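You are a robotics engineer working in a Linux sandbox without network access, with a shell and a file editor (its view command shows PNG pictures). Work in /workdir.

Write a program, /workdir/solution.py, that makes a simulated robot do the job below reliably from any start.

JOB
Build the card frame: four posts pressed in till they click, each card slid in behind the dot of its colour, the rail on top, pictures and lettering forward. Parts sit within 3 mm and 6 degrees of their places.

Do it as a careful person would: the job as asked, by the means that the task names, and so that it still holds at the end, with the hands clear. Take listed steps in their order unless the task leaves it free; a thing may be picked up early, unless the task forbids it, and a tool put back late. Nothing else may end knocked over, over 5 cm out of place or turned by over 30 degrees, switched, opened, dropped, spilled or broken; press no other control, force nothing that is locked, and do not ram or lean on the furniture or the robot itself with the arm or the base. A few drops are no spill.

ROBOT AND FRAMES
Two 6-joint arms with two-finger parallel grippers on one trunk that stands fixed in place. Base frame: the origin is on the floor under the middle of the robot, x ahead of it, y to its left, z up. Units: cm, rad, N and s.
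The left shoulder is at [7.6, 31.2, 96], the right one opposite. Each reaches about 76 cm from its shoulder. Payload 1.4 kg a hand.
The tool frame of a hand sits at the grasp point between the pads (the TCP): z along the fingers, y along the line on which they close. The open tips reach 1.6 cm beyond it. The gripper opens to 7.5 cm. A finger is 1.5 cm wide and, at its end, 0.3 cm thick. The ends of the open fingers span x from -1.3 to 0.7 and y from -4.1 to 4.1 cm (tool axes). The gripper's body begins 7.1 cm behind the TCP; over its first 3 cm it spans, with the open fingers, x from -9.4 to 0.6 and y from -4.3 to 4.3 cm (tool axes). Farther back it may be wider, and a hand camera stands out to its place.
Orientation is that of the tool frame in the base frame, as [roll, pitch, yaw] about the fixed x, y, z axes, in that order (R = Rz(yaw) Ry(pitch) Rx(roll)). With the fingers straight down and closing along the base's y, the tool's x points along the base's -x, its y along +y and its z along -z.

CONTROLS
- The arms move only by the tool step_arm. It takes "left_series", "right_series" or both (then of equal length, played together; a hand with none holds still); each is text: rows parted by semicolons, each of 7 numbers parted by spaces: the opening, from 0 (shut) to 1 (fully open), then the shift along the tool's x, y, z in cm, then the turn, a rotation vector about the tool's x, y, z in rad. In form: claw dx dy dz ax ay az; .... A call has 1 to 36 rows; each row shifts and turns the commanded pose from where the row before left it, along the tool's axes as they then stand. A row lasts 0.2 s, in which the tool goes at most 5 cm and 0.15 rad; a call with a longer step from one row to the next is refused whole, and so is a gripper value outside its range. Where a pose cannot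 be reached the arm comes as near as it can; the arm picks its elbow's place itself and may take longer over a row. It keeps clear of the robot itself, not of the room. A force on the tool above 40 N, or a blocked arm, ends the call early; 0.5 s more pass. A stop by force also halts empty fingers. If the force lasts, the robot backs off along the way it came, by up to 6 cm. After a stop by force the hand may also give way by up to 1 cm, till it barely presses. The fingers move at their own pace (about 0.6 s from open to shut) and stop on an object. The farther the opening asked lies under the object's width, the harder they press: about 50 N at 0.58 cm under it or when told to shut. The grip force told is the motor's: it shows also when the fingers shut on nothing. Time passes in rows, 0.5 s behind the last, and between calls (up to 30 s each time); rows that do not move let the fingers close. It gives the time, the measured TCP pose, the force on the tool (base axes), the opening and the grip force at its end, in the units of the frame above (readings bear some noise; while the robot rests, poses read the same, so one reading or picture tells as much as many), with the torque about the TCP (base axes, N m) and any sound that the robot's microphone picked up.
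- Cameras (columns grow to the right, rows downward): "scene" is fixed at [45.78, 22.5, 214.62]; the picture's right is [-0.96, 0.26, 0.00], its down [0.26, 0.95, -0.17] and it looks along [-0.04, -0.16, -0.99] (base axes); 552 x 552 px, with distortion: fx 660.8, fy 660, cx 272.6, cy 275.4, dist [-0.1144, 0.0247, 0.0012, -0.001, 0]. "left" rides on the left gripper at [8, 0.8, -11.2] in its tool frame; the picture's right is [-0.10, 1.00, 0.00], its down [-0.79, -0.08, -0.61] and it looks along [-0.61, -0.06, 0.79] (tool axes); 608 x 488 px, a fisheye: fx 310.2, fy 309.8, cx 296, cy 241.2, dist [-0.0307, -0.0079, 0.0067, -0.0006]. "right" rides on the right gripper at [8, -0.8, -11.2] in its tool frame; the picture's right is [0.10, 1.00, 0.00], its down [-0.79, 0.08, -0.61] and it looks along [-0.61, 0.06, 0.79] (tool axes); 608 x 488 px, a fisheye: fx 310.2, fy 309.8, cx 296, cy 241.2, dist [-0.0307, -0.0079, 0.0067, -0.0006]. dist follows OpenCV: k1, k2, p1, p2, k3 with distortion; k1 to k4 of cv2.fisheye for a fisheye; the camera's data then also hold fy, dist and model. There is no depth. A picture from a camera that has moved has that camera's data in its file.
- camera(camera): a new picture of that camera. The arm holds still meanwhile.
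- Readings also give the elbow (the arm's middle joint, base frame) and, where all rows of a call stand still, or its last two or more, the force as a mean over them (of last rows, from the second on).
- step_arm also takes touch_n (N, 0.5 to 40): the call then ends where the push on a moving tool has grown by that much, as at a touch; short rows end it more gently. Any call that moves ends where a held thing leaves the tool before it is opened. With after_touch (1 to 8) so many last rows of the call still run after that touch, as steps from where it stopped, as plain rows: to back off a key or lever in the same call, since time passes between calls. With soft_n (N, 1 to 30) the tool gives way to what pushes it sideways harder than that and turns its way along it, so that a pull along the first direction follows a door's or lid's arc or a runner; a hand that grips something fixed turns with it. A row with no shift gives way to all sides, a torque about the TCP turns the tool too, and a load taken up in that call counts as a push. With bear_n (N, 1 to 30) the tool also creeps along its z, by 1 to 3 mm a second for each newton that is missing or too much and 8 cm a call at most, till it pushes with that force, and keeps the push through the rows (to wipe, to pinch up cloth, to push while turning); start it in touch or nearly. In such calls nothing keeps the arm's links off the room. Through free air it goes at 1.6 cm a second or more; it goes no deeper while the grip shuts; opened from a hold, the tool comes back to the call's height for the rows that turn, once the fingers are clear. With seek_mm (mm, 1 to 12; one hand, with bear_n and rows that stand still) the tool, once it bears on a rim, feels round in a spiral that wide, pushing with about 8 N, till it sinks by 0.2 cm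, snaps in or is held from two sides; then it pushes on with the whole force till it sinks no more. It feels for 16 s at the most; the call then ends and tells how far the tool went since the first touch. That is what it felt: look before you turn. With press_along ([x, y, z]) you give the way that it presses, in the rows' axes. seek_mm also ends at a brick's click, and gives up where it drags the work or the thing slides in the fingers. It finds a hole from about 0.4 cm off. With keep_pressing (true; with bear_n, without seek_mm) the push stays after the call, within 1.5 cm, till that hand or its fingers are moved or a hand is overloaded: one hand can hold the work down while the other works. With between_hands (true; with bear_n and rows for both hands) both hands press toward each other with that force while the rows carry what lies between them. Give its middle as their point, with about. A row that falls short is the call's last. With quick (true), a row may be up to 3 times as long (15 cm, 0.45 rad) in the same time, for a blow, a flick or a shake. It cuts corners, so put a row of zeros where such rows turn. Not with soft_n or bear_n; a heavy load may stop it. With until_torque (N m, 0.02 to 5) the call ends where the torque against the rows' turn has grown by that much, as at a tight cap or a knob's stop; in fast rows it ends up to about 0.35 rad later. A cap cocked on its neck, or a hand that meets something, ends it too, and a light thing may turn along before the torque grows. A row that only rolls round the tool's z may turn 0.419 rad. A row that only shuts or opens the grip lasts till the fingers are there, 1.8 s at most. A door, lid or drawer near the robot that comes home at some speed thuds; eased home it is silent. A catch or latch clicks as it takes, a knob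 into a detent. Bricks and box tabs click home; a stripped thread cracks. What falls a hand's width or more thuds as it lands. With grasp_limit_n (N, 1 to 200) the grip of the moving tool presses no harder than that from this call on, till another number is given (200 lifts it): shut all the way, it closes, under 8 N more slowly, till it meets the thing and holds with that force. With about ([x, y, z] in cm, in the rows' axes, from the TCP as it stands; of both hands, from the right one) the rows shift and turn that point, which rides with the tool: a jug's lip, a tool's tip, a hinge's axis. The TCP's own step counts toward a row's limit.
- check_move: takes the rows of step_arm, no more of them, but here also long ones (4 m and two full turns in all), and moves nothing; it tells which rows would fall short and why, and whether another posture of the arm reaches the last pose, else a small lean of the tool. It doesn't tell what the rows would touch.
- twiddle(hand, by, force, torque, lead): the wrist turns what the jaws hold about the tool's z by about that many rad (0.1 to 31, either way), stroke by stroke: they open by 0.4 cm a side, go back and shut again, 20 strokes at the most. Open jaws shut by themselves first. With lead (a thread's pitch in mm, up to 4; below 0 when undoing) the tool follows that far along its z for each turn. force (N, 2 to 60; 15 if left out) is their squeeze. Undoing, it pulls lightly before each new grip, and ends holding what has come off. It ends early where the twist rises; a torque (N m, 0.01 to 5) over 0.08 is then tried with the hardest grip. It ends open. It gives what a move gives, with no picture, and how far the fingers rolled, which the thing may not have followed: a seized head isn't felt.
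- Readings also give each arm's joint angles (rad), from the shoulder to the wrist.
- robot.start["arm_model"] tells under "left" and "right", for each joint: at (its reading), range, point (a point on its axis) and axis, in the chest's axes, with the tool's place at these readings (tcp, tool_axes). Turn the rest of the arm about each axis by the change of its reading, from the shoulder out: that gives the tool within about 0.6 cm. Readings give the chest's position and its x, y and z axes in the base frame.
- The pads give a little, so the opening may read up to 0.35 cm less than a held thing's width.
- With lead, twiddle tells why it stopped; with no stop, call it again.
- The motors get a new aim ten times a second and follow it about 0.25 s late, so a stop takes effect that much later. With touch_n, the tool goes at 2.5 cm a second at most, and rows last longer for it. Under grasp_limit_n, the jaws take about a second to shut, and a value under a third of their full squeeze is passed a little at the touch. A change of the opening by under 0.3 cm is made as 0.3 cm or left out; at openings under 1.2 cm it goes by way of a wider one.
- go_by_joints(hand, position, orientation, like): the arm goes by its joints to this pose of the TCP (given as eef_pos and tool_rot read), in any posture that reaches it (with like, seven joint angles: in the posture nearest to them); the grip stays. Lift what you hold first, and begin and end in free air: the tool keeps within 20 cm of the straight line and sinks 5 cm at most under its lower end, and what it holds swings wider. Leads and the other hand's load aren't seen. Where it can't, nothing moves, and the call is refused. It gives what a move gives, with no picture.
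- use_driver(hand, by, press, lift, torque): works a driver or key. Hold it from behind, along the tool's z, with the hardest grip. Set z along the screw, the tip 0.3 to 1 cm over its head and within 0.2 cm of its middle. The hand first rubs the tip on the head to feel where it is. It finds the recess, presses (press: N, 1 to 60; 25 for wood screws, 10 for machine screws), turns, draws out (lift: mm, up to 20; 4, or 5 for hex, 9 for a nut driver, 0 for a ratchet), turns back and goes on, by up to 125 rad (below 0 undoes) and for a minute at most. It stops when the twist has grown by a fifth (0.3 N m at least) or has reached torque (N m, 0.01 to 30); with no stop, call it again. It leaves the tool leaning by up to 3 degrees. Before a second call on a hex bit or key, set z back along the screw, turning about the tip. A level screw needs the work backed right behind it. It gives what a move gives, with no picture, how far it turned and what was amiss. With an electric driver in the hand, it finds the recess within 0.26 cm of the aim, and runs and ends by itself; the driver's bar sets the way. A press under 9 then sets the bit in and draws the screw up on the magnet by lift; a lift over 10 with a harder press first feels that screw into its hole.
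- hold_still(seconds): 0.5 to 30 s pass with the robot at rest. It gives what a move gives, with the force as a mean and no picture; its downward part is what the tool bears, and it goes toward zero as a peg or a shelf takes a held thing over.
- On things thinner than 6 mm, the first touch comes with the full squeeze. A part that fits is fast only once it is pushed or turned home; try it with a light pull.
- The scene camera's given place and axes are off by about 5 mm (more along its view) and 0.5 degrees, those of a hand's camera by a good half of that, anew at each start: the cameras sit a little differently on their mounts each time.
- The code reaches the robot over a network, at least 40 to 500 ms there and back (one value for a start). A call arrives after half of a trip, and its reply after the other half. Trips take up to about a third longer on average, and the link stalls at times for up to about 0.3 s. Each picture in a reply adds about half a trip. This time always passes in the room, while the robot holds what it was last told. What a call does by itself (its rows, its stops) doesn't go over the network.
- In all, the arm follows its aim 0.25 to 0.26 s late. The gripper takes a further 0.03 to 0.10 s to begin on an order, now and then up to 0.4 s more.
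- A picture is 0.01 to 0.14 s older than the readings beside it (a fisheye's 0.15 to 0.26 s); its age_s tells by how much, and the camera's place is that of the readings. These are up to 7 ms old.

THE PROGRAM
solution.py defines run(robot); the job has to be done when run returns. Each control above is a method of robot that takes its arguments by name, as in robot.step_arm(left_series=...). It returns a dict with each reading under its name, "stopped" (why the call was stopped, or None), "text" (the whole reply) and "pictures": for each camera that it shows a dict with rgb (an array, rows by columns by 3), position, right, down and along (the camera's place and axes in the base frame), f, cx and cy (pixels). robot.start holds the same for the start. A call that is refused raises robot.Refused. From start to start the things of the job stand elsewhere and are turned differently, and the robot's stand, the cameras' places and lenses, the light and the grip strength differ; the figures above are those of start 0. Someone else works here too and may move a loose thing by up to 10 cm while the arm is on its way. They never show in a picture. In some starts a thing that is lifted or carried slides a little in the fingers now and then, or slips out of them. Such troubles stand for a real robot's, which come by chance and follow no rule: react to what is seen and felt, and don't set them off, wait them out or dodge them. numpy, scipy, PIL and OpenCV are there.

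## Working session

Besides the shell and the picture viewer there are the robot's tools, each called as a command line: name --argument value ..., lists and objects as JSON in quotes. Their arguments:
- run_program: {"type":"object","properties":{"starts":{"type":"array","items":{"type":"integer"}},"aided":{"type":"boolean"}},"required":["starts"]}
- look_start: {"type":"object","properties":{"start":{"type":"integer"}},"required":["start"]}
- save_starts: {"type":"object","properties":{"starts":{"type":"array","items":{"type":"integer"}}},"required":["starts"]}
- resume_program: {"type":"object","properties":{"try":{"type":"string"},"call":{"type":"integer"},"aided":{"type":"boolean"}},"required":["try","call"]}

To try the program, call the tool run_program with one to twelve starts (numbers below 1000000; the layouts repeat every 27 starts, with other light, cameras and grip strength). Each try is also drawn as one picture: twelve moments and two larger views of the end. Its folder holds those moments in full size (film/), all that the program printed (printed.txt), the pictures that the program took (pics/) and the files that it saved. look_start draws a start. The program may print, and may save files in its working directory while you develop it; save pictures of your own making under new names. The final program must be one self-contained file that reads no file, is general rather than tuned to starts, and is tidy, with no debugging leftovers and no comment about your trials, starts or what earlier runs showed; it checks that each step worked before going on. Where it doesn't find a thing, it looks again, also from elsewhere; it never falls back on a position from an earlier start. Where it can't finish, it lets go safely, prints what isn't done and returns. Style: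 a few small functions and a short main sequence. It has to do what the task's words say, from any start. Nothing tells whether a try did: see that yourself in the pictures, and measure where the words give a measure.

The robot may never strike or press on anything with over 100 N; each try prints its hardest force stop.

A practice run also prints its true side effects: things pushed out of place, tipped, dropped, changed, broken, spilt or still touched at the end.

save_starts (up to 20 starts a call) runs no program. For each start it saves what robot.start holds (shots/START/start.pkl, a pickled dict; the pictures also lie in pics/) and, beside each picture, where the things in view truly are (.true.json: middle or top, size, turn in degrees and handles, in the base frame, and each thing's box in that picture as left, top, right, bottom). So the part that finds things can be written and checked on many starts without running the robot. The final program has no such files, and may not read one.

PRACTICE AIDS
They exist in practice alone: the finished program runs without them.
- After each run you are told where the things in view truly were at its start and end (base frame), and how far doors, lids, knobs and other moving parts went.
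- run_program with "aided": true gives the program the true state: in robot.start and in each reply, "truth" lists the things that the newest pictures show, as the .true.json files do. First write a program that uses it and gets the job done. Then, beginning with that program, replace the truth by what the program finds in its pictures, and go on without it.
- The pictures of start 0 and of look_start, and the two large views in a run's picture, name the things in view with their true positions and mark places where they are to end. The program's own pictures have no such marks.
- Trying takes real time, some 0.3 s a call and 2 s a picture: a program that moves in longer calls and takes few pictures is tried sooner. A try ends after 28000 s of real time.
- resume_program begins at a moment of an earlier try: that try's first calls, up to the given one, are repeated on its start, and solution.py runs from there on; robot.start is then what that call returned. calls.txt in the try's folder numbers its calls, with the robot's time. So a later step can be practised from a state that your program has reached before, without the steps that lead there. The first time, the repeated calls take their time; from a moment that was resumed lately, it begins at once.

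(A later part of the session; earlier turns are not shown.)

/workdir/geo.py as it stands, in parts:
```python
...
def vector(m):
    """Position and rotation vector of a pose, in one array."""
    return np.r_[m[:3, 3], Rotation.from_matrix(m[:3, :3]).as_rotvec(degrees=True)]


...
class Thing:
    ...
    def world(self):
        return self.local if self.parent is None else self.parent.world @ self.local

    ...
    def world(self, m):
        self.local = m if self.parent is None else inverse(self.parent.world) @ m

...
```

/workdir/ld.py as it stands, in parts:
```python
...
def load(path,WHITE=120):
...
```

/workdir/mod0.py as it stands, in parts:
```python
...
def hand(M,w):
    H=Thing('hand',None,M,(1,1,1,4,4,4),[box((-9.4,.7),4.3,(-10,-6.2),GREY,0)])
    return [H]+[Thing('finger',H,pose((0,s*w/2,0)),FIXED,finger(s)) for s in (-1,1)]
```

```bash
cd /workdir && cat job.py hook.py sm.py ld.py
```

```text
from plan import *

# ---------------------------------------------------------------- the bench

LOOKOUTS = [(0, (25, 18, 97), -15), (1, (25, -18, 97), 15), (0, (28, 48, 98), 0), (1, (28, -48, 98), 0)]


class Bench:
    """The two arms, and what is known of the things on the table."""

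    def __init__(self, robot):
        self.robot, self.arms = robot, [Arm(robot, side) for side in ("left", "right")]
        self.camera = Thing("camera", None, camera_pose(robot.start["pictures"]["scene"]), (0.5, 0.5, 0.8, 0.5, 0.5, 0.5))
        self.white = View(robot.start["pictures"]["scene"], self.camera).table_colour()
        self.base, self.rail = make_base(), make_rail()
        self.post_holder = make_holder("post holder", (5, 7.5, 0.8), POST_SEATS, (1.35, 1.55, 2.2))
        self.card_holder = make_holder("card holder", (5.8, 7.8, 1), CARD_SEATS, (4.3, 1, 2.6))
        self.posts = [make_post(self.post_holder, seat) for seat in POST_SEATS]
        self.cards = [make_card(self.card_holder, seat) for seat in CARD_SEATS]
        self.things = [self.base, self.rail, self.post_holder, self.card_holder] + self.posts + self.cards
        self.stages, self.done, self.may_move = [], [], [self.rail, self.card_holder]
        self.nearest, self.watcher = None, None

    def loose(self):
        return [t for t in self.things if t.parent is None]

    def other(self, arm):
        return self.arms[arm is self.arms[0]]

    def park(self, *arms):
        self.watcher = None
        for arm in arms:
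            rest = tool((24, 47 * arm.outward, 102), 0, 10)
            if norm(twist(arm.hand.world, rest)[:3]) > 4:
                arm.follow(route(arm, rest, self.things), 4.5)

    def travel(self, arm, goal):
        self.park(self.other(arm))
        arm.follow(route(arm, goal, self.things), 3.5 if arm.load else 4.5)

    def watch(self, arm):
        """Have the other hand look on from the side while this one works with its load."""
        other = self.other(arm)
        spot = vantage(other, arm, self.things)
        if spot is not None:
            other.follow(route(other, spot, self.things), 4.5)
            self.watcher = other

    def look(self, arm, *wanted):
        """Fit the hands, the load, the loose things and the wanted ones to new pictures, which must bear them out."""
        eyes = [arm] + [self.watcher] * bool(self.watcher)
        views, hands = [eye.view() for eye in eyes], [eye.hand for eye in eyes]
        scene = self.things + hands + [finger for eye in eyes for finger in eye.fingers]
        free = [t for t in scene if t in (*hands, arm.load, *self.loose(), *wanted)]
        before = [h.world for h in hands]  # DEV
        for eye, view in zip(eyes, views):
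            fit([view], scene, [eye.hand], (16, 8) if eye.sightings else (40, 16, 8), starts=4)
        if arm.load:
            arm.load.slack = in_grip(arm.load, *((0.3, 3) if self.watcher else (0.1, 1)))
        fit(views, scene, free, (8, 4, 3) if self.watcher else (4, 3))
        if arm.load and hold(views, scene, arm.load) < (0.8 if self.watcher else 0.5) and search_grip(views, scene, arm.load):
            fit(views, scene, free, (4, 3))
        lines = [Outline(view, scene, 3) for view in views]
        for eye, o, b in zip(eyes, lines, before): shot(eye, o, self, b, wanted, arm.load)  # DEV
        for thing in wanted:
            if min(max(o.agreement(*group)[0] for o in lines) for group in ([thing], family(thing.line()[-1], self.things))) < 0.45:
                raise Setback(f"the {thing.name} is not where it was")
        for eye, outline in zip(eyes, lines):
            if outline.agreement(*[t for t in self.things if t is not eye.load])[0] > 0.5:
                eye.learn()
        return views[0]

    def lookout(self, index):
        arm, at, yaw = LOOKOUTS[index]
        self.travel(self.arms[arm], tool(at, yaw, 25))
        return self.look(self.arms[arm])

    def survey(self):
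        """Make sure of every loose thing: from above, and then from the hands for as long as one is missing."""
        self.park(*self.arms)
        view, missing = View(self.robot.camera(camera="scene")["pictures"]["scene"], self.camera, self.white), self.loose()
        fit([view], self.things, [self.camera], (10, 4, 3), starts=4)
        for index in range(len(LOOKOUTS) + 1):
            missing = [t for t in missing if agreement(view, self.things, *family(t, self.things)) < 0.75
                       and not find(view, t, self.things)]
            shot(None, Outline(view, self.things, 3), self, None, (), None)  # DEV
            if not missing:
                return
            if index < len(LOOKOUTS):
                view = self.lookout(index)
        raise Setback("cannot find the " + " or the ".join(t.name for t in missing))


# ---------------------------------------------------------------- what goes where

HALF_TURN = pose(turn=(0, 0, 180))


class Task:
    """One of these parts has to go to one of these seats (poses in the base's frame)."""

    def __init__(self, name, parts, seats, grips):
        self.name, self.parts, self.seats, self.grips = name, parts, seats, grips


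def read_marks(bench):
    """Tell the colours of dots and cards and which way cards and rail face, and list the tasks."""
    samples = collections.defaultdict(list)
    for index in (0, 1):
        view = bench.lookout(index)
        for key, thing, grid in marks(bench):
            samples[key] += colours(view, bench.things, thing, *grid)
    log({k: (len(v), np.mean(v, 0).round(2) if v else 0) for k, v in samples.items()})  # DEV

    def brightness(key):
        return np.mean(samples[key], 0)[1] if len(samples[key]) > 3 else np.nan

    for n, card in enumerate(bench.cards):
        side = max((-1, 1), key=lambda s: len(samples["face", n, s]))
        if (brightness(("face", n, side)) > 0.3) != (side < 0):
            card.local = card.local @ HALF_TURN
    side = max((-1, 1), key=lambda s: len(samples["plate", s]))
    if (brightness(("plate", side)) > 1.3 * brightness(("wood", side))) != (side < 0):
        bench.rail.local = bench.rail.local @ HALF_TURN
    paint = np.array([[likeness(np.array(samples[kind, n]))[:, RED:BLUE + 1].mean(0) for n in range(3)] for kind in ("dot", "rim")])
    log(paint)  # DEV
    order = max(itertools.permutations(range(3)), key=lambda p: (unit(paint[0]) * unit(paint[1][list(p)])).sum())
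    posts = [Task("a post", bench.posts, [pose((x, 0, DECK)) @ turn for turn in (STAY[0], HALF_TURN)], POST_GRIPS) for x in SOCKETS]
    cards = [Task("the " + ("red", "green", "blue")[paint[0, bay].argmax()] + " card", [bench.cards[n]],
                  [pose((BAYS[bay], 0, DECK))], CARD_GRIPS) for bay, n in enumerate(order)]
    bench.stages = [posts, cards, [Task("the rail", [bench.rail], [pose((0, 0, DECK + POST_HEIGHT))], RAIL_GRIPS)]]
    bench.nearest = min(footprint(t)[:, 0].min() for t in bench.loose())


def marks(bench):
    """Where to read colours: a key, the thing, and the x, y and z of a grid of points on it."""
    spread = np.linspace(-1, 1, 7)
    for n, card in enumerate(bench.cards):
        yield ("dot", n), bench.base, (BAYS[n] + 0.4 * spread, -2.2 + 0.4 * spread, [DECK])
        yield ("rim", n), card, (3.2 * spread, 0.1 * spread, [CARD_HEIGHT])
        for side in (-1, 1):
            yield ("face", n, side), card, (2.6 * spread, [0.35 * side], 6 + 3.4 * spread)
    for side in (-1, 1):
        yield ("plate", side), bench.rail, (4 * spread, [1.2 * side], 0.85 + 0.3 * spread)
        yield ("wood", side), bench.rail, ((-12, -10, -8, 8, 10, 12), [1.2 * side], 0.85 + 0.3 * spread)


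def open_parts(bench, task):
    """The parts that may still serve for a task."""
    held = [arm.load for arm in bench.arms if arm.load in task.parts]
    return held or [p for p in task.parts if p not in bench.done]


def best_way(bench, task):
    for arm in bench.arms:
        if arm.load in task.parts:
            return onward(arm, bench.base.world @ np.array(task.seats), task.grips, bench.things)
    return cheapest(bench.arms, open_parts(bench, task), bench.base.world @ np.array(task.seats), task.grips, bench.things)


def toil(bench, thing, moves):
    """What the open tasks would cost, the later stages counting less, if the thing got each of these moves."""
    total = 0
    for n, stage in enumerate(filter(None, bench.stages)):
        for task in stage:
            parts = open_parts(bench, task)
            table = prices(bench.arms, parts, bench.base.world @ np.array(task.seats), task.grips, bench.things,
                           moves if thing in parts[0].line() else STAY, moves if thing is bench.base else STAY)
            total = total + least(table) * (0.4 if n else 1)
    return total


# ---------------------------------------------------------------- handling


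def take_hold(bench, way, grips):
    """Close the fingers on a part where it stands."""
    arm, part = way.arm, way.part
    arm.opening = grips.opening
    bench.travel(arm, raised(part.world @ way.grasp, way.above + 1))
    bench.look(arm, part)
    if norm(twist(arm.hand.world, part.world @ way.grasp)[:2]) > 0.5:
        arm.hover(raised(part.world @ way.grasp, way.above), 1)
    arm.move(raised(part.world @ way.grasp, 0.7), 1.5, touch_n=15)
    bench.look(arm, part)
    for height in (0.4, 0, 0):
        arm.hover(raised(part.world @ way.grasp, height), 0.9)
        log("miss", twist(raised(part.world @ way.grasp, height), arm.hand.world))  # DEV
        if not height and norm(twist(arm.hand.world, part.world @ way.grasp)[:3]) < 0.25:
            break
    arm.grip(0)
    log("width", arm.width)  # DEV
    if abs(arm.width + 0.1 - abs(way.grasp[:3, 1]) @ (part.high - part.low)) > 0.3:
        raise Setback(f"the fingers did not close on the {part.name}")


def pick(bench, way, grips):
    arm, part = way.arm, way.part
    take_hold(bench, way, grips)
    bench.look(arm, part)
    off = vector(inverse(part.world @ way.grasp) @ arm.hand.world)
    log("grasp off", off)  # DEV
    arm.load, arm.clicked, part.parent = part, False, arm.hand
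    part.local = inverse(way.grasp @ pose(off[:3] * (1, 0, 1), off[3:] * (0, 1, 0)))
    arm.move(raised(arm.hand.world, 3), 1)


def let_go(arm, grips, above):
    arm.load = None
    arm.grip(grips.opening)
    arm.move(raised(arm.hand.world, above))


def level(m):
    """The pose on the table that is nearest to this one."""
    return pose((m[0, 3], m[1, 3], TABLE), (0, 0, np.degrees(np.arctan2(m[1, 0], m[0, 0]))))


def settle(bench, arm, thing):
    """See where a thing that was just let go has come to stand."""
    thing.slack = (0.8, 0.8, 0, 0, 0, 3)
    try:
        bench.look(arm, thing)
    finally:
        thing.slack = ON_TABLE


def drag(bench, thing, move, handles, grips):
    """Slide a thing over the table by a part that stands in it."""
    way = min((cheapest(bench.arms, [h], [h.world], grips, bench.things, move[None]) for h in handles), key=lambda w: w.price)
    arm, goal = way.arm, move @ thing.world
    log("DRAG", thing.name, vector(thing.world), vector(goal), way.price, arm.side, vector(way.grasp))  # DEV
    take_hold(bench, way, grips)
    hold = inverse(thing.world) @ arm.hand.world
    arm.move(goal @ hold, 0.8)
    log("lag", arm.order - arm.q, arm.force, twist(goal @ hold, arm.hand.world))  # DEV
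    arm.drive([arm.order + arm.aim(goal @ hold) - arm.q], 0.5)
    thing.world = level(arm.hand.world @ inverse(hold))
    arm.drive([arm.aim(thing.world @ hold) + arm.sag], 0.5)
    thing.world = level(arm.hand.world @ inverse(hold))
    log("dragged", vector(thing.world))  # DEV
    let_go(arm, grips, way.above)
    settle(bench, arm, thing)
    log("stands", vector(thing.world))  # DEV


def set_rail_aside(bench, frame):
    """Lay the rail on bare table, from where it can be brought onto a frame that stands at `frame`."""
    rail, view = bench.rail, bench.lookout(2)
    top = from_above(view, 0)
    bare = (top.max(-1) < 1.25 * top.min(-1)) & (top[..., 1] > 0.5)
    cv2.imwrite("bare.png", np.vstack([np.clip(top[..., ::-1] * 150, 0, 255), np.dstack([bare * 255] * 3)]).astype(np.uint8))  # DEV
    bare = cv2.blur(bare.astype(np.float32), (13, 13)) > 0.9
    x, y = rail.world[:2, 3]
    moves = sliding(rail, steps_of(bench.nearest - x + np.arange(1, 16, 1.5), np.arange(20, 70, 2.5) - y,
                                   [a + b for a in (0, 180) for b in range(-30, 31, 10)])[1:])
    points = moved(moves, footprint(rail))
    cells = np.clip((points[..., :2] - GRID[0, 0]) / CELL, 0, np.array(bare.shape) - 1).astype(int)
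    moves = moves[bare[cells[..., 0], cells[..., 1]].all(1) & (points[..., 0].min(1) > bench.nearest)
                  & (gaps(rail, moves, [t for t in bench.loose() if t is not rail]) > 2.5)]
    log("spots", len(moves))  # DEV
    if not len(moves):
        return
    seat = frame @ bench.stages[-1][0].seats[0]
    price = (least(prices(bench.arms, [rail], [rail.world], RAIL_GRIPS, bench.things, after=moves)) + 0.2 * moves[:, 1] @ rail.world[:, 3]
             + least(prices(bench.arms, [rail], [seat], RAIL_GRIPS, [bench.post_holder], before=moves)))
    goal = moves[price.argmin()] @ rail.world
    way = cheapest(bench.arms, [rail], [rail.world], RAIL_GRIPS, bench.things, moves[price.argmin()][None])
    log("ASIDE", vector(goal), way.price, vector(way.grasp))  # DEV
    pick(bench, way, RAIL_GRIPS)
    put_down(bench, way.arm, goal)


def put_down(bench, arm, goal):
    part = arm.load
    bench.travel(arm, raised(goal, 2.5) @ inverse(part.local))
    bench.look(arm)
    arm.hover(raised(goal, 1.2) @ inverse(part.local), 1)
    arm.hover(raised(goal, 0.6) @ inverse(part.local), 0.7)
    arm.sink(1.4)
    log("down", vector(part.world), arm.force)  # DEV
    part.parent, part.local = None, level(part.world)
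    let_go(arm, RAIL_GRIPS, 4)
    settle(bench, arm, part)


def shift(bench, thing, steps, handles, grips, worth):
    """Slide a thing by the one of these steps that eases the open tasks most, if that is worth it."""
    others = [t for t in bench.loose() if t is not thing]
    movable = thing is bench.base and bench.rail.parent is None and bench.rail in bench.may_move
    steps = steps[passable(thing, steps, [t for t in others if t is not bench.rail or not movable], bench.nearest - 2.5)]
    moves = sliding(thing, steps)
    hold = np.min([least(prices(bench.arms, [h], [h.world], grips, bench.things, after=moves))
                   + 3 * norm(h.local[:2, 3]) for h in handles], 0)
    price = toil(bench, thing, moves) + (worth + 0.3 * hold + 0.5 * norm(steps * (1, 1, 0.2))) * steps.any(1)
    free = np.where(passable(thing, steps, others, bench.nearest - 2.5), price, np.inf)
    log("shift", thing.name, price[0], price.min(), steps[price.argmin()], free.min(), steps[free.argmin()])  # DEV
    if free.min() > price.min() + 30:
        set_rail_aside(bench, moves[price.argmin()] @ thing.world)
        bench.may_move.remove(bench.rail)
        return shift(bench, thing, steps, handles, grips, worth)
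    if free.argmin():
        drag(bench, thing, moves[free.argmin()], handles, grips)
    return free.argmin() > 0


def bring_in_reach(bench, stage):
    """Draw the base, and if need be the card holder a little, to where the arms can do the tasks."""
    handles = [p for p in bench.posts if p in bench.done]
    if handles and max(best_way(bench, task).price for task in stage) > 15:
        shift(bench, bench.base, steps_of(np.arange(-18, 1, 1.5), np.arange(-9, 10, 1.5), range(-24, 25, 8)), handles, HANDLE_GRIPS, 5)
    handles = [c for c in bench.cards if c.parent is bench.card_holder]
    if stage[0].grips is CARD_GRIPS and bench.card_holder in bench.may_move and max(best_way(bench, task).price for task in stage) > 40:
        if shift(bench, bench.card_holder, steps_of(range(-4, 1), (-1, 0, 1), range(-18, 19, 6)), handles, CARD_GRIPS, 30):
            bench.may_move.remove(bench.card_holder)


def thread(bench, arm, seat, grips):
    """Bring the load over its seat and lower it, again and again if it meets a rim, till it has entered."""
    part = arm.load

    def goal(x, y, height):
        return bench.base.world @ pose((x, y, height)) @ seat @ inverse(part.local)

    def feet():
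        """Where the ends of the part's foot are, from where they belong."""
        ends = np.array([(part.low[0] + 0.85, 0, part.low[2]), (part.high[0] - 0.85, 0, part.low[2])])
        return moved(inverse(bench.base.world) @ part.world, ends) - moved(seat, ends)

    bench.travel(arm, goal(0, 0, grips.rims[0] + 2))
    bench.watch(arm)
    bench.look(arm, bench.base)
    log("in hand", vector(inverse(part.local)))  # DEV
    arm.hover(goal(0, 0, grips.rims[0] + 0.9), 1)
    for attempt in range(20):
        aside = 0.05 * np.sqrt(max(attempt - 2, 0)) * np.array([np.cos(2.4 * attempt), np.sin(2.4 * attempt)])
        for _ in range(3):
            arm.hover(goal(*aside, grips.rims[0] + 0.45), 0.6)
            log("hover", aside, feet().ravel())  # DEV
            if norm(feet()[:, :2] - aside).max() < 0.12:
                break
        for rim in grips.rims:
            arm.sink(feet()[:, 2].max() - rim + 0.7)
            log("sunk", feet().ravel(), arm.force)  # DEV
            if feet()[:, 2].max() > rim - 0.25:
                break
        bench.look(arm, bench.base)
        log("seen", feet().ravel(), vector(inverse(part.local)))  # DEV
        if feet()[:, 2].max() < grips.rims[-1] - 0.25 and norm(feet()[:, :2]).max() < 0.3:
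            return
        arm.move(raised(arm.hand.world, grips.rims[0] + 0.4 - feet()[:, 2].min()), 1)
    raise Setback(f"the {part.name} does not go in")


def push_home(arm, goal, forces, clicks):
    """Lower the load to its goal and press it down, harder and harder till it clicks."""
    arm.move(goal @ inverse(arm.load.local), 1.5, touch_n=18)
    q = arm.aim(goal @ inverse(arm.load.local))
    for force in forces:
        arm.press(q, force, moved(arm.load.local, (0, 0, arm.load.low[2])))
        log("press", force, twist(goal, arm.load.world), arm.force)  # DEV
        if arm.clicked:
            break
    arm.press(q, 0, np.zeros(3))
    if clicks and not arm.clicked:
        raise Setback(f"the {arm.load.name} does not click")


def fit_next(bench, stage):
    """Put the part that is easiest now in its place."""
    keep(bench)  # DEV
    if not any(arm.load for arm in bench.arms):
        bring_in_reach(bench, stage)
    keep(bench)  # DEV
    ways = [best_way(bench, task) for task in stage]
    way, task = min(zip(ways, stage), key=lambda pair: pair[0].price + 4 * abs(pair[1].seats[0][0, 3]) * (not bench.done))
    arm, part, seat = way.arm, way.part, task.seats[way.goal]
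    log("TASK", task.name, seat[0, 3], arm.side, way.price, vector(way.grasp), "t", arm.time)  # DEV
    if arm.load is not part:
        pick(bench, way, task.grips)
    thread(bench, arm, seat, task.grips)
    push_home(arm, bench.base.world @ seat, task.grips.forces, part in bench.posts)
    part.parent, part.local, part.slack = bench.base, seat, (0.05, 0.05, 0.3, 0.5, 0.5, 0.5)
    let_go(arm, task.grips, way.above)
    bench.look(arm, part)
    off = vector(inverse(seat) @ part.local)
    log("placed", off)  # DEV
    if abs(off[2]) > 0.3:
        raise Setback(f"{task.name} does not sit right")
    part.local, part.slack = seat, SEATED
    bench.done.append(part)
    stage.remove(task)


def withdraw(bench):
    """After a setback: note what the hands still hold, and lift them clear."""
    for arm in bench.arms:
        if arm.load and arm.width < 0.3:
            arm.load.parent, arm.load.local, arm.load = None, NOWHERE, None
            aftermath(bench, arm)  # DEV
        if not arm.load and arm.opening < 2:
            arm.grip(arm.width + 2.3)
        ups = raised(arm.hand.world, np.arange(0, 16, 1.0))
        free = clearance(ups, outline_of(arm), [t for t in bench.things if t is not arm.load]) > 1.5
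        arm.move(ups[(free | (joints(arm.shoulder, raised(ups, 1))[1] < 2)).argmax()], 1.5)


def run(robot):
    bench = Bench(robot)
    for _ in range(8):
        try:
            withdraw(bench)
            bench.survey()
            if not bench.stages:
                read_marks(bench)
            for stage in bench.stages:
                while stage:
                    fit_next(bench, stage)
            bench.lookout(0)
            bench.lookout(1)
            bench.park(*bench.arms)
            return
        except Setback as trouble:
            print("Setback:", trouble)
            log("SETBACK", trouble)  # DEV
        except StopIteration: return  # DEV
    print("Not done")
N_SHOT = [0]
def shot(arm, o, bench, before, wanted, load):
    import pickle
    N_SHOT[0] += 1
    view, k = o.view, 2
    im = cv2.resize(np.ascontiguousarray(np.asarray(view.data['rgb'])[:, :, :3]), None, fx=k, fy=k, interpolation=cv2.INTER_CUBIC)
    if len(o.point):
        j = (o.weight * np.exp(-o.offset ** 2 / 8)).argmax(1); n = np.arange(len(j))
        for p, d, w in zip((view.pixels(o.point) + .5) * k - .5, o.offset[n, j], o.weight[n, j]):
            cv2.circle(im, (int(p[0] * 16), int(p[1] * 16)), 16, (0, 0, 255) if w < .12 else (0, 255, 0) if abs(d) < .8 else (255, 0, 0), -1, shift=4)
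    cv2.imwrite('%03d.jpg' % N_SHOT[0], im[:, :, ::-1])
    pickle.dump(dict(pic=view.data, white=arm.white if arm else bench.white, things=[(t.name, t.world, t.parent.name if t.parent else None) for t in bench.things], cam=view.camera.world,
                     hand=arm and arm.hand.world, q=arm and arm.q, width=arm and arm.width, load=arm and arm.load and bench.things.index(arm.load)), open('%03d.pkl' % N_SHOT[0], 'wb'))
    log('look', N_SHOT[0], arm and arm.side[0], 't%d' % (arm.time if arm else 0), '%.2f %d' % o.agreement(*bench.things),
        *['%s %.2f %d' % (t.name, *o.agreement(t)) for t in (*wanted, *([load] if load else []))], *['(%s %.2f %d)' % (t.name, *o.agreement(*family(t, bench.things))) for t in bench.loose() if (lambda a: a[0] < .5 and a[1] > 20)(o.agreement(*family(t, bench.things)))], *(['jump', twist(before, arm.hand.world)] if arm else []))


def aftermath(bench, arm):
    log('DROP', arm.side, vector(arm.hand.world), arm.time)
    keep(bench)
    arm.grip(7.5)
    for k in (arm.side,): r = bench.robot.camera(camera=k)
    arm.move(raised(arm.hand.world, 4))
    bench.park(*bench.arms)
    r = bench.robot.camera(camera='scene')
    log('TRUTH', [(t['name'], t['centre'], t['yaw'], t['tilt']) for t in r.get('truth', []) if any(k in t['name'] for k in ('frame', 'prize', 'grooved'))])
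    for i in (0, 1): bench.lookout(i)
    bench.park(*bench.arms)
    raise StopIteration


def keep(bench):
    import pickle
    robot = bench.robot
    for o in (bench, *bench.arms): o.robot = None
    name = 'state_%d.pkl' % max(a.time for a in bench.arms)
    class P(pickle.Pickler):
        def persistent_id(self, o):
            for k, v in globals().items():
                if v is o and (isinstance(v, (Grips, type)) and getattr(v, '__module__', '') == __name__): return k
    P(open(name, 'wb')).dump(bench)
    for o in (bench, *bench.arms): o.robot = robot
    log('KEEP', name)


RESUME = None
if RESUME:
    def Bench_resumed(robot):
        import pickle
        class U(pickle.Unpickler):
            def persistent_load(self, k): return CLASSES[k]
        bench = U(open(RESUME, 'rb')).load()
        for o in (bench, *bench.arms): o.robot = robot
        first = [True]
        survey = bench.survey
        def once():
            del bench.survey
        bench.survey = once
        return bench
    CLASSES = dict(globals())
    Bench = Bench_resumed
    read_marks = lambda bench: None
import sys,re,glob
for d in sorted(glob.glob('runs/%s_start*'%sys.argv[1]),key=lambda d:int(d.split('start')[1])):
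    out=[]; t=0
    for l in open(d+'/log.txt'):
        w=l.split()
        if not w: continue
        if w[0]=='look':
            t=max(t,int(w[3][1:]))
        if w[0]=='TASK': out.append('\n  %s%s %s p%.0f:'%(w[2][0].upper() if w[2]!='rail' else 'RAIL', re.search(r' (-?\d+\.\d) (left|right)',l).group(1), re.search(r'(left|right)',l).group(1)[0], float(re.search(r'(left|right) (\S+)',l).group(2))))
        elif w[0]=='hold': out.append('h'+w[1][1:]+('>'+w[2][1:]+'SLID'+re.sub(r'\s+',' ',l[l.index('['):].strip()) if 'SLID' in l else ''))
        elif w[0]=='seen': out.append('peck')
        elif w[0]=='press' and int(w[1])>=30: out.append('press'+w[1])
        elif w[0]=='placed':
            v=[float(x) for x in l[l.index('[')+1:l.index(']')].split()]; out.append('z%.2f t%d'%(v[2],t))
        elif w[0] in('DRAG','ASIDE'): out.append('\n  '+w[0]+(' '+w[1] if w[0]=='DRAG' else ''))
        elif w[0] in('SETBACK','DROP','TRUTH','STRAY','FOUND'): out.append('\n  '+re.sub(r'\s+',' ',l.strip())[:700])
    s=' '.join(out)
    if len(sys.argv)>2: s=s.replace('\n  ','| ')
    print(d,s)
import pickle,sys
from job import *
import geo
def load(path,WHITE=120):
    d=pickle.load(open(path,'rb'))
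    class B: pass
    b=B()
    b.base,b.rail=make_base(),make_rail()
    b.post_holder = make_holder("post holder", (5, 7.5, 0.8), POST_SEATS, (1.35, 1.55, 2.2))
    b.card_holder = make_holder("card holder", (5.8, 7.8, 1), CARD_SEATS, (4.3, 1, 2.6))
    b.posts = [make_post(b.post_holder, seat) for seat in POST_SEATS]
    b.cards = [make_card(b.card_holder, seat) for seat in CARD_SEATS]
    b.things = [b.base, b.rail, b.post_holder, b.card_holder] + b.posts + b.cards
    b.hand=make_hand(); b.fingers=[make_finger(b.hand,s) for s in (-1,1)]
    b.scene=list(b.things)
    if d['hand'] is not None:
        b.hand.world=d['hand']
        for f,s in zip(b.fingers,(-1,1)): f.local=pose((0,s*d['width']/2,0))
        b.scene+= [b.hand]+b.fingers
    by={t.name:t for t in b.things[:4]}; by['hand']=b.hand; by[None]=None
    for t,(n,w,p) in zip(b.things,d['things']):
        t.parent=by[p]; t.world=w
    b.camera=Thing('camera',b.hand if d['hand'] is not None else None,np.eye(4),(0.3,)*6); b.camera.world=d['cam']
    b.view=View(d['pic'],b.camera,d.get('white',WHITE)); b.d=d
    b.load=b.things[d['load']] if d.get('load') is not None else None
    return b
def draw(b,name,o=None):
    o=o or Outline(b.view,b.scene,3)
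    view,k=o.view,2
    im = cv2.resize(np.ascontiguousarray(np.asarray(view.data['rgb'])[:, :, :3]), None, fx=k, fy=k, interpolation=cv2.INTER_CUBIC)
    j = (o.weight * np.exp(-o.offset ** 2 / 8)).argmax(1); n = np.arange(len(j))
    for p, d, w in zip((view.pixels(o.point) + .5) * k - .5, o.offset[n, j], o.weight[n, j]):
        cv2.circle(im, (int(p[0] * 16), int(p[1] * 16)), 16, (0, 0, 255) if w < .12 else (0, 255, 0) if abs(d) < .8 else (255, 0, 0), -1, shift=4)
    cv2.imwrite(name, im[:, :, ::-1])
```

```bash
cd /workdir && python3 sm.py 019; ls runs/019_start0 | head -100 | tr '\n' ' '
```

```text
runs/019_start0 
  P4.2 l p9: peck z0.02 t62 
  ASIDE 
  DRAG base 
  P12.6 l p0: 
  SETBACK the post is not where it was 
  DRAG base 
  P12.6 l p0: 
  SETBACK the post is not where it was 
  P12.6 l p0: 
  SETBACK the post is not where it was 
  P12.6 l p0: 
  SETBACK the post is not where it was 
  P12.6 l p0: 
  SETBACK the post is not where it was 
  P12.6 l p0: 
  SETBACK the post is not where it was 
  P12.6 l p0: 
  SETBACK the post is not where it was 
  P12.6 l p0: 
  SETBACK the post is not where it was
runs/019_start3 
  P-4.2 l p0: 
  SETBACK the left arm was stopped (out of reach) 
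  P-4.2 l p0: peck peck z0.01 t84 
  P-12.6 l p0: peck z0.00 t135 
  P4.2 l p2: peck z0.02 t191 
  P12.6 l p9: h.79 peck z0.03 t247 
  ASIDE 
  DRAG base 
  B8.4 r p2: h.78 h.79 peck z-0.03 t387 
  R0.0 r p6: h.65 h.70 peck z-0.10 t444 
  DRAG base 
  G-8.4 r p248: 
  SETBACK the card is not where it was 
  G-8.4 r p254: 
  SETBACK the card is not where it was 
  G-8.4 r p255: 
  SETBACK the card is not where it was 
  G-8.4 r p258: 
  SETBACK the card is not where it was 
  G-8.4 r p255: 
  SETBACK the card is not where it was 
  G-8.4 r p257: 
  SETBACK the card is not where it was 
  G-8.4 r p257: 
  SETBACK the card is not where it was
runs/019_start4 
  P-4.2 l p2: peck z-0.01 t58 
  P-12.6 l p0: peck z0.01 t97 
  DRAG base 
  P4.2 l p4: peck z0.02 t168 
  DRAG base 
  P12.6 l p25: peck z0.03 t232 
  DRAG base 
  B8.4 r p2: peck z-0.03 t302 
  DRAG base 
  R0.0 r p3: peck z-0.10 t372 
  G-8.4 r p17: h.79 peck z-0.11 t417 
  RAIL0.0 r p0: h.77 peck z-0.00 t454
runs/019_start5 
  P-4.2 l p7: 
  SETBACK the left arm was stopped (out of reach) 
  SETBACK the left arm was stopped (out of reach) 
  SETBACK the left arm was stopped (out of reach) 
  SETBACK the left arm was stopped (out of reach) 
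  SETBACK the left arm was stopped (out of reach) 
  SETBACK the left arm was stopped (out of reach) 
  SETBACK the left arm was stopped (out of reach) 
  P-4.2 l p1: peck peck z0.02 t102 
  ASIDE 
  SETBACK the left arm was stopped (stopped in row 5 (left hand): the held thing left the tool; the commanded pose is now the measured one)
runs/019_start6 
  P-4.2 l p8: peck z-0.04 t56 
  ASIDE 
  SETBACK the left arm was stopped (stopped in row 1 (left hand): the held thing left the tool; the commanded pose is now the measured one) 
  DROP left [ 37.76 -7.43 79.89 119.13 119.72 -15.6 ] 82.8 
  TRUTH [('frame base', [52.5, -2.4, 76.1], -93.0, 0), ('prize card', [53.8, -32.7, 81.1], -97.0, 0), ('prize card', [48.2, -29.6, 81.1], -97.0, 0), ('prize card', [41.9, -31.3, 81.1], -97.0, 0), ('frame rail', [37.4, -6.1, 75.8], -90.0, 0), ('grooved post', [42.0, 24.9, 82.4], -100.0, 0), ('grooved post', [51.8, 23.1, 82.4], -100.0, 0), ('grooved post', [52.8, 1.8, 82.5], -93.0, 0), ('grooved post', [50.8, 17.6, 82.4], -100.0, 0)]
001.jpg 001.pkl 002.jpg 002.pkl 003.jpg 003.pkl 004.jpg 004.pkl 005.jpg 005.pkl 006.jpg 006.pkl 007.jpg 007.pkl 008.jpg 008.pkl 009.jpg 009.pkl 010.jpg 010.pkl 011.jpg 011.pkl 012.jpg 012.pkl 013.jpg 013.pkl 014.jpg 014.pkl 015.jpg 015.pkl 016.jpg 016.pkl 017.jpg 017.pkl 018.jpg 018.pkl 019.jpg 019.pkl 020.jpg 020.pkl 021.jpg 021.pkl 022.jpg 022.pkl 023.jpg 023.pkl 024.jpg 024.pkl 025.jpg 025.pkl 026.jpg 026.pkl 027.jpg 027.pkl 028.jpg 028.pkl 029.jpg 029.pkl 030.jpg 030.pkl 031.jpg 031.pkl 032.jpg 032.pkl 033.jpg 033.pkl 034.jpg 034.pkl 035.jpg 035.pkl 036.jpg 036.pkl 037.jpg 037.pkl 038.jpg 038.pkl 039.jpg 039.pkl 040.jpg 040.pkl 041.jpg 041.pkl 042.jpg 042.pkl 043.jpg 043.pkl 044.jpg 044.pkl 045.jpg 045.pkl 046.jpg 046.pkl 047.jpg 047.pkl bare.png calls.txt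 film film.png log.txt pics Traceback (most recent call last):
  File "/workdir/sm.py", line 4, in <module>
    for l in open(d+'/log.txt'):
             ~~~~^^^^^^^^^^^^^^
FileNotFoundError: [Errno 2] No such file or directory: 'runs/019_start7/log.txt'
```

```bash
cd /workdir && sed -i "s/    for l in open(d+'\/log.txt'):/    for l in (open(d+'\/log.txt') if os.path.exists(d+'\/log.txt') else ()):/; s/^import sys,re,glob/import sys,re,glob,os/" sm.py && python3 sm.py 019 | sed -n '/start7/,$p'; sed -n '/^ASIDE/,$p' runs/019_start0/log.txt | cut -c1-220 | head -50
```

```text
runs/019_start7 
runs/019_start8 
  P-4.2 l p0: peck z0.02 t66 
  ASIDE 
  SETBACK the rail is not where it was 
  ASIDE 
  DRAG base 
  P-12.6 l p0: peck z-0.01 t218 
  P4.2 l p0: 
  SETBACK the post is not where it was 
  P4.2 l p0: h.75 peck z0.00 t288 
  P12.6 l p1: h.69 h.77 peck z0.01 t334 
  DRAG base 
  B8.4 r p1: peck z-0.11 t422 
  R0.0 r p1: peck peck z-0.14 t484 
  G-8.4 r p6: peck peck z-0.07 t546 
  RAIL0.0 l p0: h.67 h.68 peck z0.06 t602
runs/019_start10 
  P-4.2 l p0: peck z-0.02 t65 
  P-12.6 l p0: peck z-0.00 t113 
  P4.2 l p1: peck z-0.00 t162 
  P12.6 l p8: peck z0.01 t212 
  ASIDE 
  DRAG base 
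  B8.4 r p1: peck peck peck peck peck peck z-0.08 t383 
  DRAG base 
  R0.0 r p1: peck peck peck peck peck peck peck peck peck peck peck h.79 peck peck peck z-0.12 t588 
  G-8.4 r p17: peck peck peck z-0.10 t656 
  RAIL0.0 l p0: h.62 h.67 peck z0.03 t709
ASIDE [ 50.74  45.    75.     0.     0.   -66.72] 0.0 [  0.   0.   2.   0. 165.   0.]
look 14 l t78 0.79 389 rail 0.70 156 jump [-0.04  0.11 -0.17  0.67  0.19 -0.06]
look 15 l t80 0.74 345 rail 0.60 157 jump [ 0.02  0.05 -0.03  0.02 -0.03  0.02]
miss [ 0.05 -0.1   0.25 -0.03 -0.4  -0.19]
miss [-0.03 -0.04  0.07 -0.09 -0.12  0.25]
width 2.32
look 16 l t86 0.77 312 rail 0.65 141 jump [ 0.01 -0.   -0.01 -0.1  -0.04 -0.05]
grasp off [-0.01  0.   -0.03 -0.19 -0.26 -0.13]
look 17 l t94 0.88 224 rail 0.93 140 jump [ 0.97  0.17 -0.02 -0.46  0.94 -1.72]
down [ 50.85  45.08  74.93   0.31   0.03 -66.94] [-1.2  0.2  2.4]
look 18 l t104 0.88 248 rail 0.95 156 jump [-0.01 -0.21 -0.06  0.08 -0.96 -0.17]
shift base 487.12512663678007 40.67899053325469 [-13.5  -1.5  -8. ] 40.67899053325469 [-13.5  -1.5  -8. ]
DRAG base [53.51 -1.78 75.    0.    0.   95.93] [40.01 -3.28 75.    0.    0.   87.93] 8.45995176042448 left [  0.     0.2    4.5  110.4  110.4  -29.58]
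look 19 l t110 0.93 576 post 0.97 97 jump [-0.19 -0.31  0.03  0.11 -0.65 -0.41]
look 20 l t115 0.92 490 post 0.97 65 jump [0.04 0.04 0.   0.11 0.08 0.08]
miss [ 0.15 -0.19  0.42 -0.62 -0.39 -0.08]
miss [-0.06  0.04 -0.17  0.17  0.36  0.14]
width 1.62
lag [-1.51 -1.54  0.77  3.42 -4.45 -1.8 ] [ 5.5 -1.5 -1.1] [ 2.61  0.65  0.44 -0.37 -5.75  5.01]
dragged [40.9  -3.1  75.    0.    0.   89.39]
look 21 l t133 0.92 1215 base 0.93 268 jump [ 0.09  0.12 -0.22  0.12 -0.03  0.19]
stands [41.25 -2.8  75.    0.    0.   90.75]
KEEP state_133.pkl
TASK a post 12.6 left 0.0 [   0.2    -0.      8.   -178.46    0.     23.49] t 133.9
look 22 l t139 0.72 858 post 0.77 53 (base 0.48 427) (card holder 0.23 65) jump [-0.21 -0.17  0.12  0.33 -0.62  1.05]
look 23 l t142 0.66 710 post 0.35 64 (base 0.32 306) jump [-0.08  0.02 -0.03  0.14  0.13 -0.03]
SETBACK the post is not where it was
find rail [0.68 0.96 0.96 0.52 0.52 0.67 0.67 0.64 0.64]
look 24 None t0 0.91 1399
KEEP state_149.pkl
shift base 41.82298952462015 31.132808187404834 [-1.5  1.5  0. ] 31.132808187404834 [-1.5  1.5  0. ]
DRAG base [41.23 -2.8  75.    0.    0.   90.81] [39.73 -1.3  75.    0.    0.   90.81] 0.625 left [   0.2    -0.      4.5  -177.27    0.     31.26]
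look 25 l t156 0.77 552 post 0.83 115 jump [-0.03 -0.11 -0.13  0.14 -0.58  0.06]
look 26 l t160 0.83 225 post 0.79 73 (card holder 0.42 23) jump [ 0.03  0.07 -0.08 -0.08 -0.18  0.04]
miss [ 0.18  0.04 -0.07  0.17 -0.19 -0.04]
miss [ 0.08 -0.09  0.32 -0.35 -0.4   0.09]
miss [ 0.02 -0.03  0.29 -0.18 -0.19 -0.15]
width 1.92
lag [ 0.47 -0.87  1.44  3.05  0.63 -0.17] [ 4.2 -5.8  0. ] [ 1.17 -1.38  0.21 -2.59 -2.79 -0.34]
dragged [40.55 -2.38 75.    0.    0.   90.75]
look 27 l t177 0.72 548 base 0.84 177 jump [-0.18 -0.02 -0.03  0.22  0.11  0.78]
stands [40.51 -2.23 75.    0.    0.   92.26]
KEEP state_177.pkl
TASK a post 12.6 left 0.0 [   0.2    -0.      8.   -178.46    0.     23.49] t 177.7
look 28 l t180 0.73 839 post 0.83 57 (base 0.45 373) (card holder 0.23 96) jump [-0.08  0.04  0.03 -0.01 -0.04  0.38]
look 29 l t184 0.67 626 post 0.36 65 (base 0.26 222) jump [-0.08  0.08  0.03  0.14 -0.04  0.18]
SETBACK the post is not where it was
look 30 None t0 0.91 1397
KEEP state_191.pkl
KEEP state_191.pkl
```

```bash
cd /workdir && cut -c1-300 runs/019_start5/log.txt | head -40; cut -c1-200 runs/019_start5/calls.txt | head -30
```

```text
find base [0.68 0.77 0.97 0.43 0.44 0.44 0.45 0.47 0.61]
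find rail [0.68 0.94 0.94 0.58 0.58 0.55 0.56 0.67 0.67]
find post holder [0.68 0.83 0.83 0.49 0.49 0.2  0.2  0.17 0.19]
find card holder [0.68 0.69 0.83 0.29 0.28]
look 1 None t0 0.88 1374
look 2 l t10 0.87 1498 jump [-0.75 -0.19  0.66 -0.21 -4.05  1.13]
look 3 r t15 0.88 1450 jump [-0.95  0.5   0.57  0.02 -1.82 -1.34]
{('dot', 0): (98, array([0.39, 0.6 , 0.42], dtype=float32)), ('rim', 0): (98, array([0.58, 0.73, 1.1 ], dtype=float32)), ('face', 0, -1): (98, array([1.04, 1.12, 1.21], dtype=float32)), ('face', 0, 1): (0, 0), ('dot', 1): (98, array([0.91, 0.33, 0.32], dtype=float32)), ('rim', 1): (98, array([0.97, 
[[[0.   0.67 0.  ]
  [0.97 0.   0.  ]
  [0.   0.   0.96]]

 [[0.   0.   0.94]
  [0.83 0.   0.  ]
  [0.   0.97 0.  ]]]
KEEP state_15.pkl
KEEP state_15.pkl
TASK a post -4.2 left 7.310835844843956 [  -0.     -0.2     8.   -110.4   110.4    29.58] t 13.2
look 4 l t21 0.92 696 post 0.97 65 jump [-0.33  0.2  -0.37 -0.22 -0.08 -0.07]
look 5 l t26 0.89 509 post 0.93 47 jump [-0.13 -0.19  0.03  0.08 -0.07 -0.27]
miss [ 0.08 -0.09  0.1   0.04  0.1  -0.  ]
miss [-0.02  0.1  -0.09 -0.23 -0.01 -0.01]
width 1.64
look 6 l t33 0.89 510 post 0.91 33 jump [ 0.03  0.02 -0.03 -0.04  0.1   0.11]
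grasp off [ 0.12  0.01  0.24 -0.91  0.12 -0.21]
TEXT ["left hand out of reach, approached as far as the arm can: row 6 (row 6: the arm would meet the robot's body; short by 0.5 cm and 0.0 rad)"]
SETBACK the left arm was stopped (out of reach)
TEXT ["left hand out of reach, approached as far as the arm can: row 1 (row 1: the arm would meet the robot's body; short by 3.8 cm and 0.087 rad)"]
SETBACK the left arm was stopped (out of reach)
TEXT ["left hand out of reach, approached as far as the arm can: row 1 (row 1: the arm would meet the robot's body; short by 3.9 cm and 0.087 rad)"]
SETBACK the left arm was stopped (out of reach)
TEXT ["left hand out of reach, approached as far as the arm can: row 1 (row 1: the arm would meet the robot's body; short by 3.7 cm and 0.087 rad)"]
SETBACK the left arm was stopped (out of reach)
TEXT ["left hand out of reach, approached as far as the arm can: row 1 (row 1: the arm would meet the robot's body; short by 3.8 cm and 0.087 rad)"]
SETBACK the left arm was stopped (out of reach)
TEXT ["left hand out of reach, approached as far as the arm can: row 1 (row 1: the arm would meet the robot's body; short by 3.6 cm and 0.087 rad)"]
SETBACK the left arm was stopped (out of reach)
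TEXT ["left hand out of reach, approached as far as the arm can: row 1 (row 1: the arm would meet the robot's body; short by 3.7 cm and 0.087 rad)"]
SETBACK the left arm was stopped (out of reach)
look 7 None t0 0.84 1440
1 1.0 s step_arm
2 1.9 s step_arm
3 4.7 s step_arm
4 5.0 s camera
5 10.0 s step_arm
6 10.2 s camera
7 13.2 s step_arm
8 15.6 s step_arm
9 15.8 s camera
10 19.1 s step_arm
11 21.7 s step_arm
12 22.0 s camera
13 24.5 s step_arm
14 26.8 s step_arm
15 27.1 s camera
16 29.6 s step_arm
17 31.7 s step_arm
18 33.1 s step_arm
19 33.4 s camera
20 35.8 s step_arm
21 37.9 s step_arm
22 38.9 s step_arm
23 39.8 s step_arm
24 40.9 s step_arm
25 41.9 s step_arm
26 42.8 s step_arm
27 43.8 s step_arm
28 44.7 s step_arm
29 45.7 s step_arm
30 46.8 s step_arm
```

View /workdir/runs/019_start0/023.jpg

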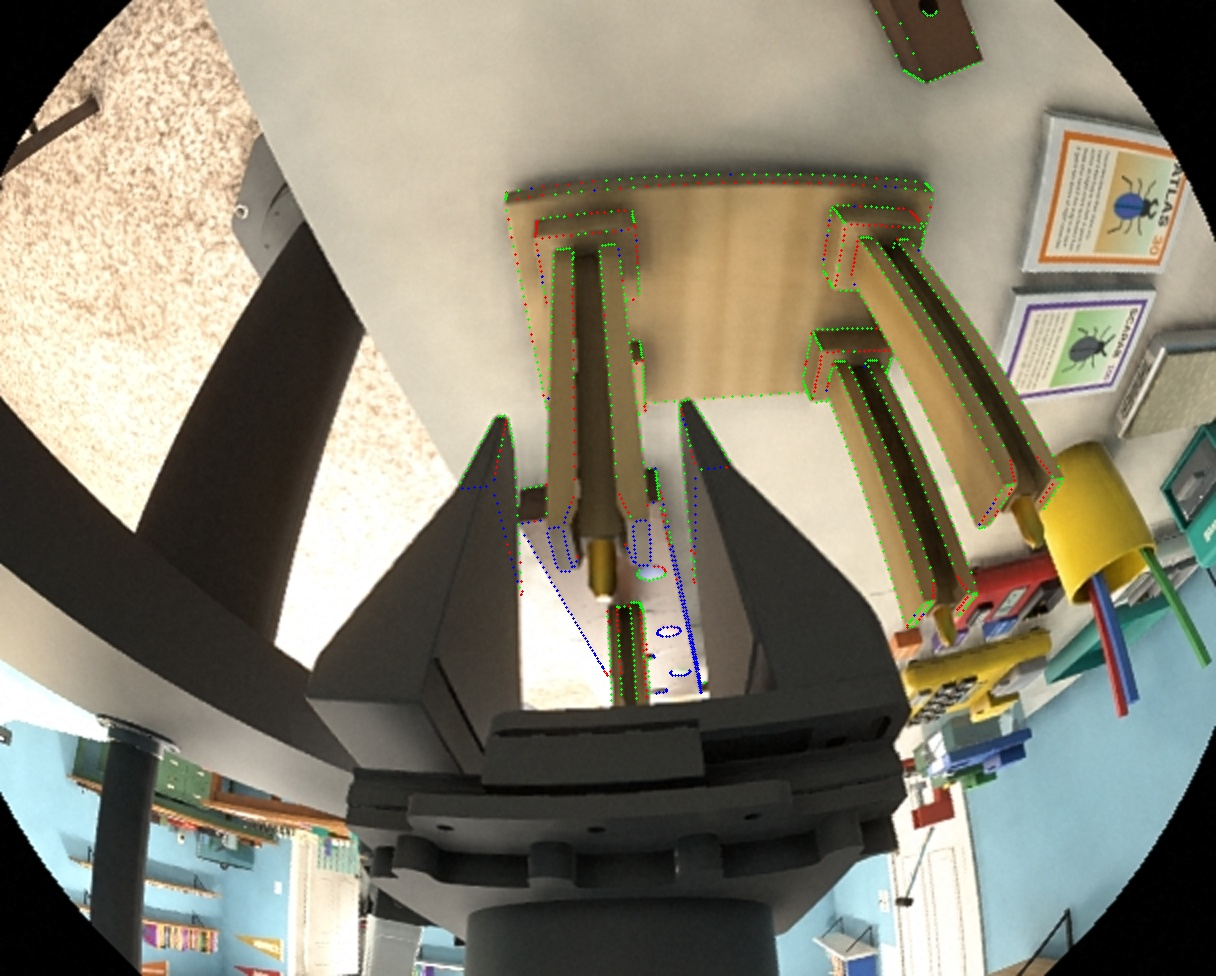

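```bash
cd /workdir && grep -h "out of reach, appr" runs/*/log.txt | sed 's/row [0-9]*//g; s/short by.*//' | sort | uniq -c; grep -l "out of reach, appr" runs/*/log.txt; grep -B6 -A3 "out of reach, appr" runs/019_start3/log.txt | cut -c1-250; ls runs/019_start5/pics | head -30; cat runs/019_start5/pics/00*left.json | head -50
```

```text
      8 TEXT ["left hand out of reach, approached as far as the arm can:  (: the arm would meet the robot's body; 
      1 TEXT ['left hand out of reach, approached as far as the arm can:  (: the arm would meet the other arm; 
runs/012_start2/log.txt
runs/019_start3/log.txt
runs/019_start5/log.txt
look 5 l t29 0.89 601 post 0.90 39 jump [-0.05 -0.14  0.02 -0.02  0.08 -0.01]
miss [ 0.12  0.03 -0.09  0.15  0.3   0.27]
miss [-0.01  0.05 -0.01 -0.13 -0.19 -0.11]
width 1.63
look 6 l t36 0.87 571 post 0.81 42 jump [-0.02 -0.05  0.02  0.1  -0.03 -0.  ]
grasp off [ 0.11  0.    0.06 -0.28 -0.3  -0.03]
TEXT ["left hand out of reach, approached as far as the arm can: row 5 (row 5: the arm would meet the robot's body; short by 1.3 cm and 0.0 rad)"]
SETBACK the left arm was stopped (out of reach)
look 7 None t0 0.83 1743
KEEP state_45.pkl
000_left.json
000_left.png
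000_right.json
000_right.png
000_scene.json
000_scene.png
004_scene.json
004_scene.png
006_left.json
006_left.png
011_right.json
011_right.png
015_left.json
015_left.png
019_left.json
019_left.png
024_left.json
024_left.png
052_scene.json
052_scene.png
056_left.json
056_left.png
057_right.json
057_right.png
065_left.json
065_left.png
066_right.json
066_right.png
072_left.json
072_left.png
{"position": [17.53, 47.5, 113.4], "right": [0.0923, 0.9956, 0.014], "down": [0.7869, -0.0815, 0.6118], "along": [0.6102, -0.0454, -0.7909], "f": 310.2, "cx": 296.0, "cy": 241.2, "fy": 309.8, "dist": [-0.0307, -0.0079, 0.0067, -0.0006], "model": "fisheye", "age_s": 0.227}{"position": [13.46, 21.98, 103.77], "right": [0.3438, 0.9385, 0.0316], "down": [0.4132, -0.1814, 0.8924], "along": [0.8432, -0.2938, -0.4502], "f": 310.2, "cx": 296.0, "cy": 241.2, "fy": 309.8, "dist": [-0.0307, -0.0079, 0.0067, -0.0006], "model": "fisheye", "age_s": 0.232}
```

```bash
cd /workdir && python3 - <<'E'
from ld import *
for s,n in ((5,6),(3,6)):
    b=load('runs/019_start%d/%03d.pkl'%(s,n))
    print(vector(b.hand.world), b.d['q'], b.camera.world[:3,3], [ (t.name,vector(t.world)) for t in b.things[:4]])
E
python3 - <<'E'
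import cv2
a=cv2.imread('/workdir/runs/019_start5/pics/052_scene.png'); b=cv2.imread('/workdir/runs/019_start5/film.png'); print(a.shape,b.shape)
E
ls runs/019_start5/film
```

```text
[ 41.21  25.28  84.95 -16.1  149.52   4.23] [ -8.98  15.39  31.13 -71.21   8.45  18.73] [28.63 23.23 90.41] [('base', array([ 51.38,  -3.35,  75.  ,  -0.  ,  -0.  , -97.72])), ('rail', array([ 36.1 ,  -3.62,  75.  ,  -0.  ,  -0.  , -91.4 ])), ('post holder', array([ 46.87,  23.45,  75.  ,   0.  ,   0.  , -78.14])), ('card holder', array([ 43.91, -27.98,  75.  ,   0.  ,   0.  , -83.08]))]
[ 38.21  36.49  85.12  -9.9  164.47   1.18] [ 12.22  17.58  24.27 -57.57  -1.72  -4.56] [27.3  35.82 93.68] [('base', array([ 48.86,   6.7 ,  75.  ,  -0.  ,  -0.  , -95.07])), ('rail', array([ 37.47,   7.96,  75.  ,   0.  ,   0.  , -85.03])), ('post holder', array([ 43.82,  34.31,  75.  ,   0.  ,   0.  , -82.8 ])), ('card holder', array([ 49.79, -16.26,  75.  ,  -0.  ,  -0.  , -93.15]))]
(552, 552, 3) (1000, 1280, 3)
00_0s.png
01_10s.png
02_22s.png
03_33s.png
04_45s.png
05_57s.png
06_67s.png
07_80s.png
08_92s.png
09_108s.png
10_125s.png
11_132s.png
```

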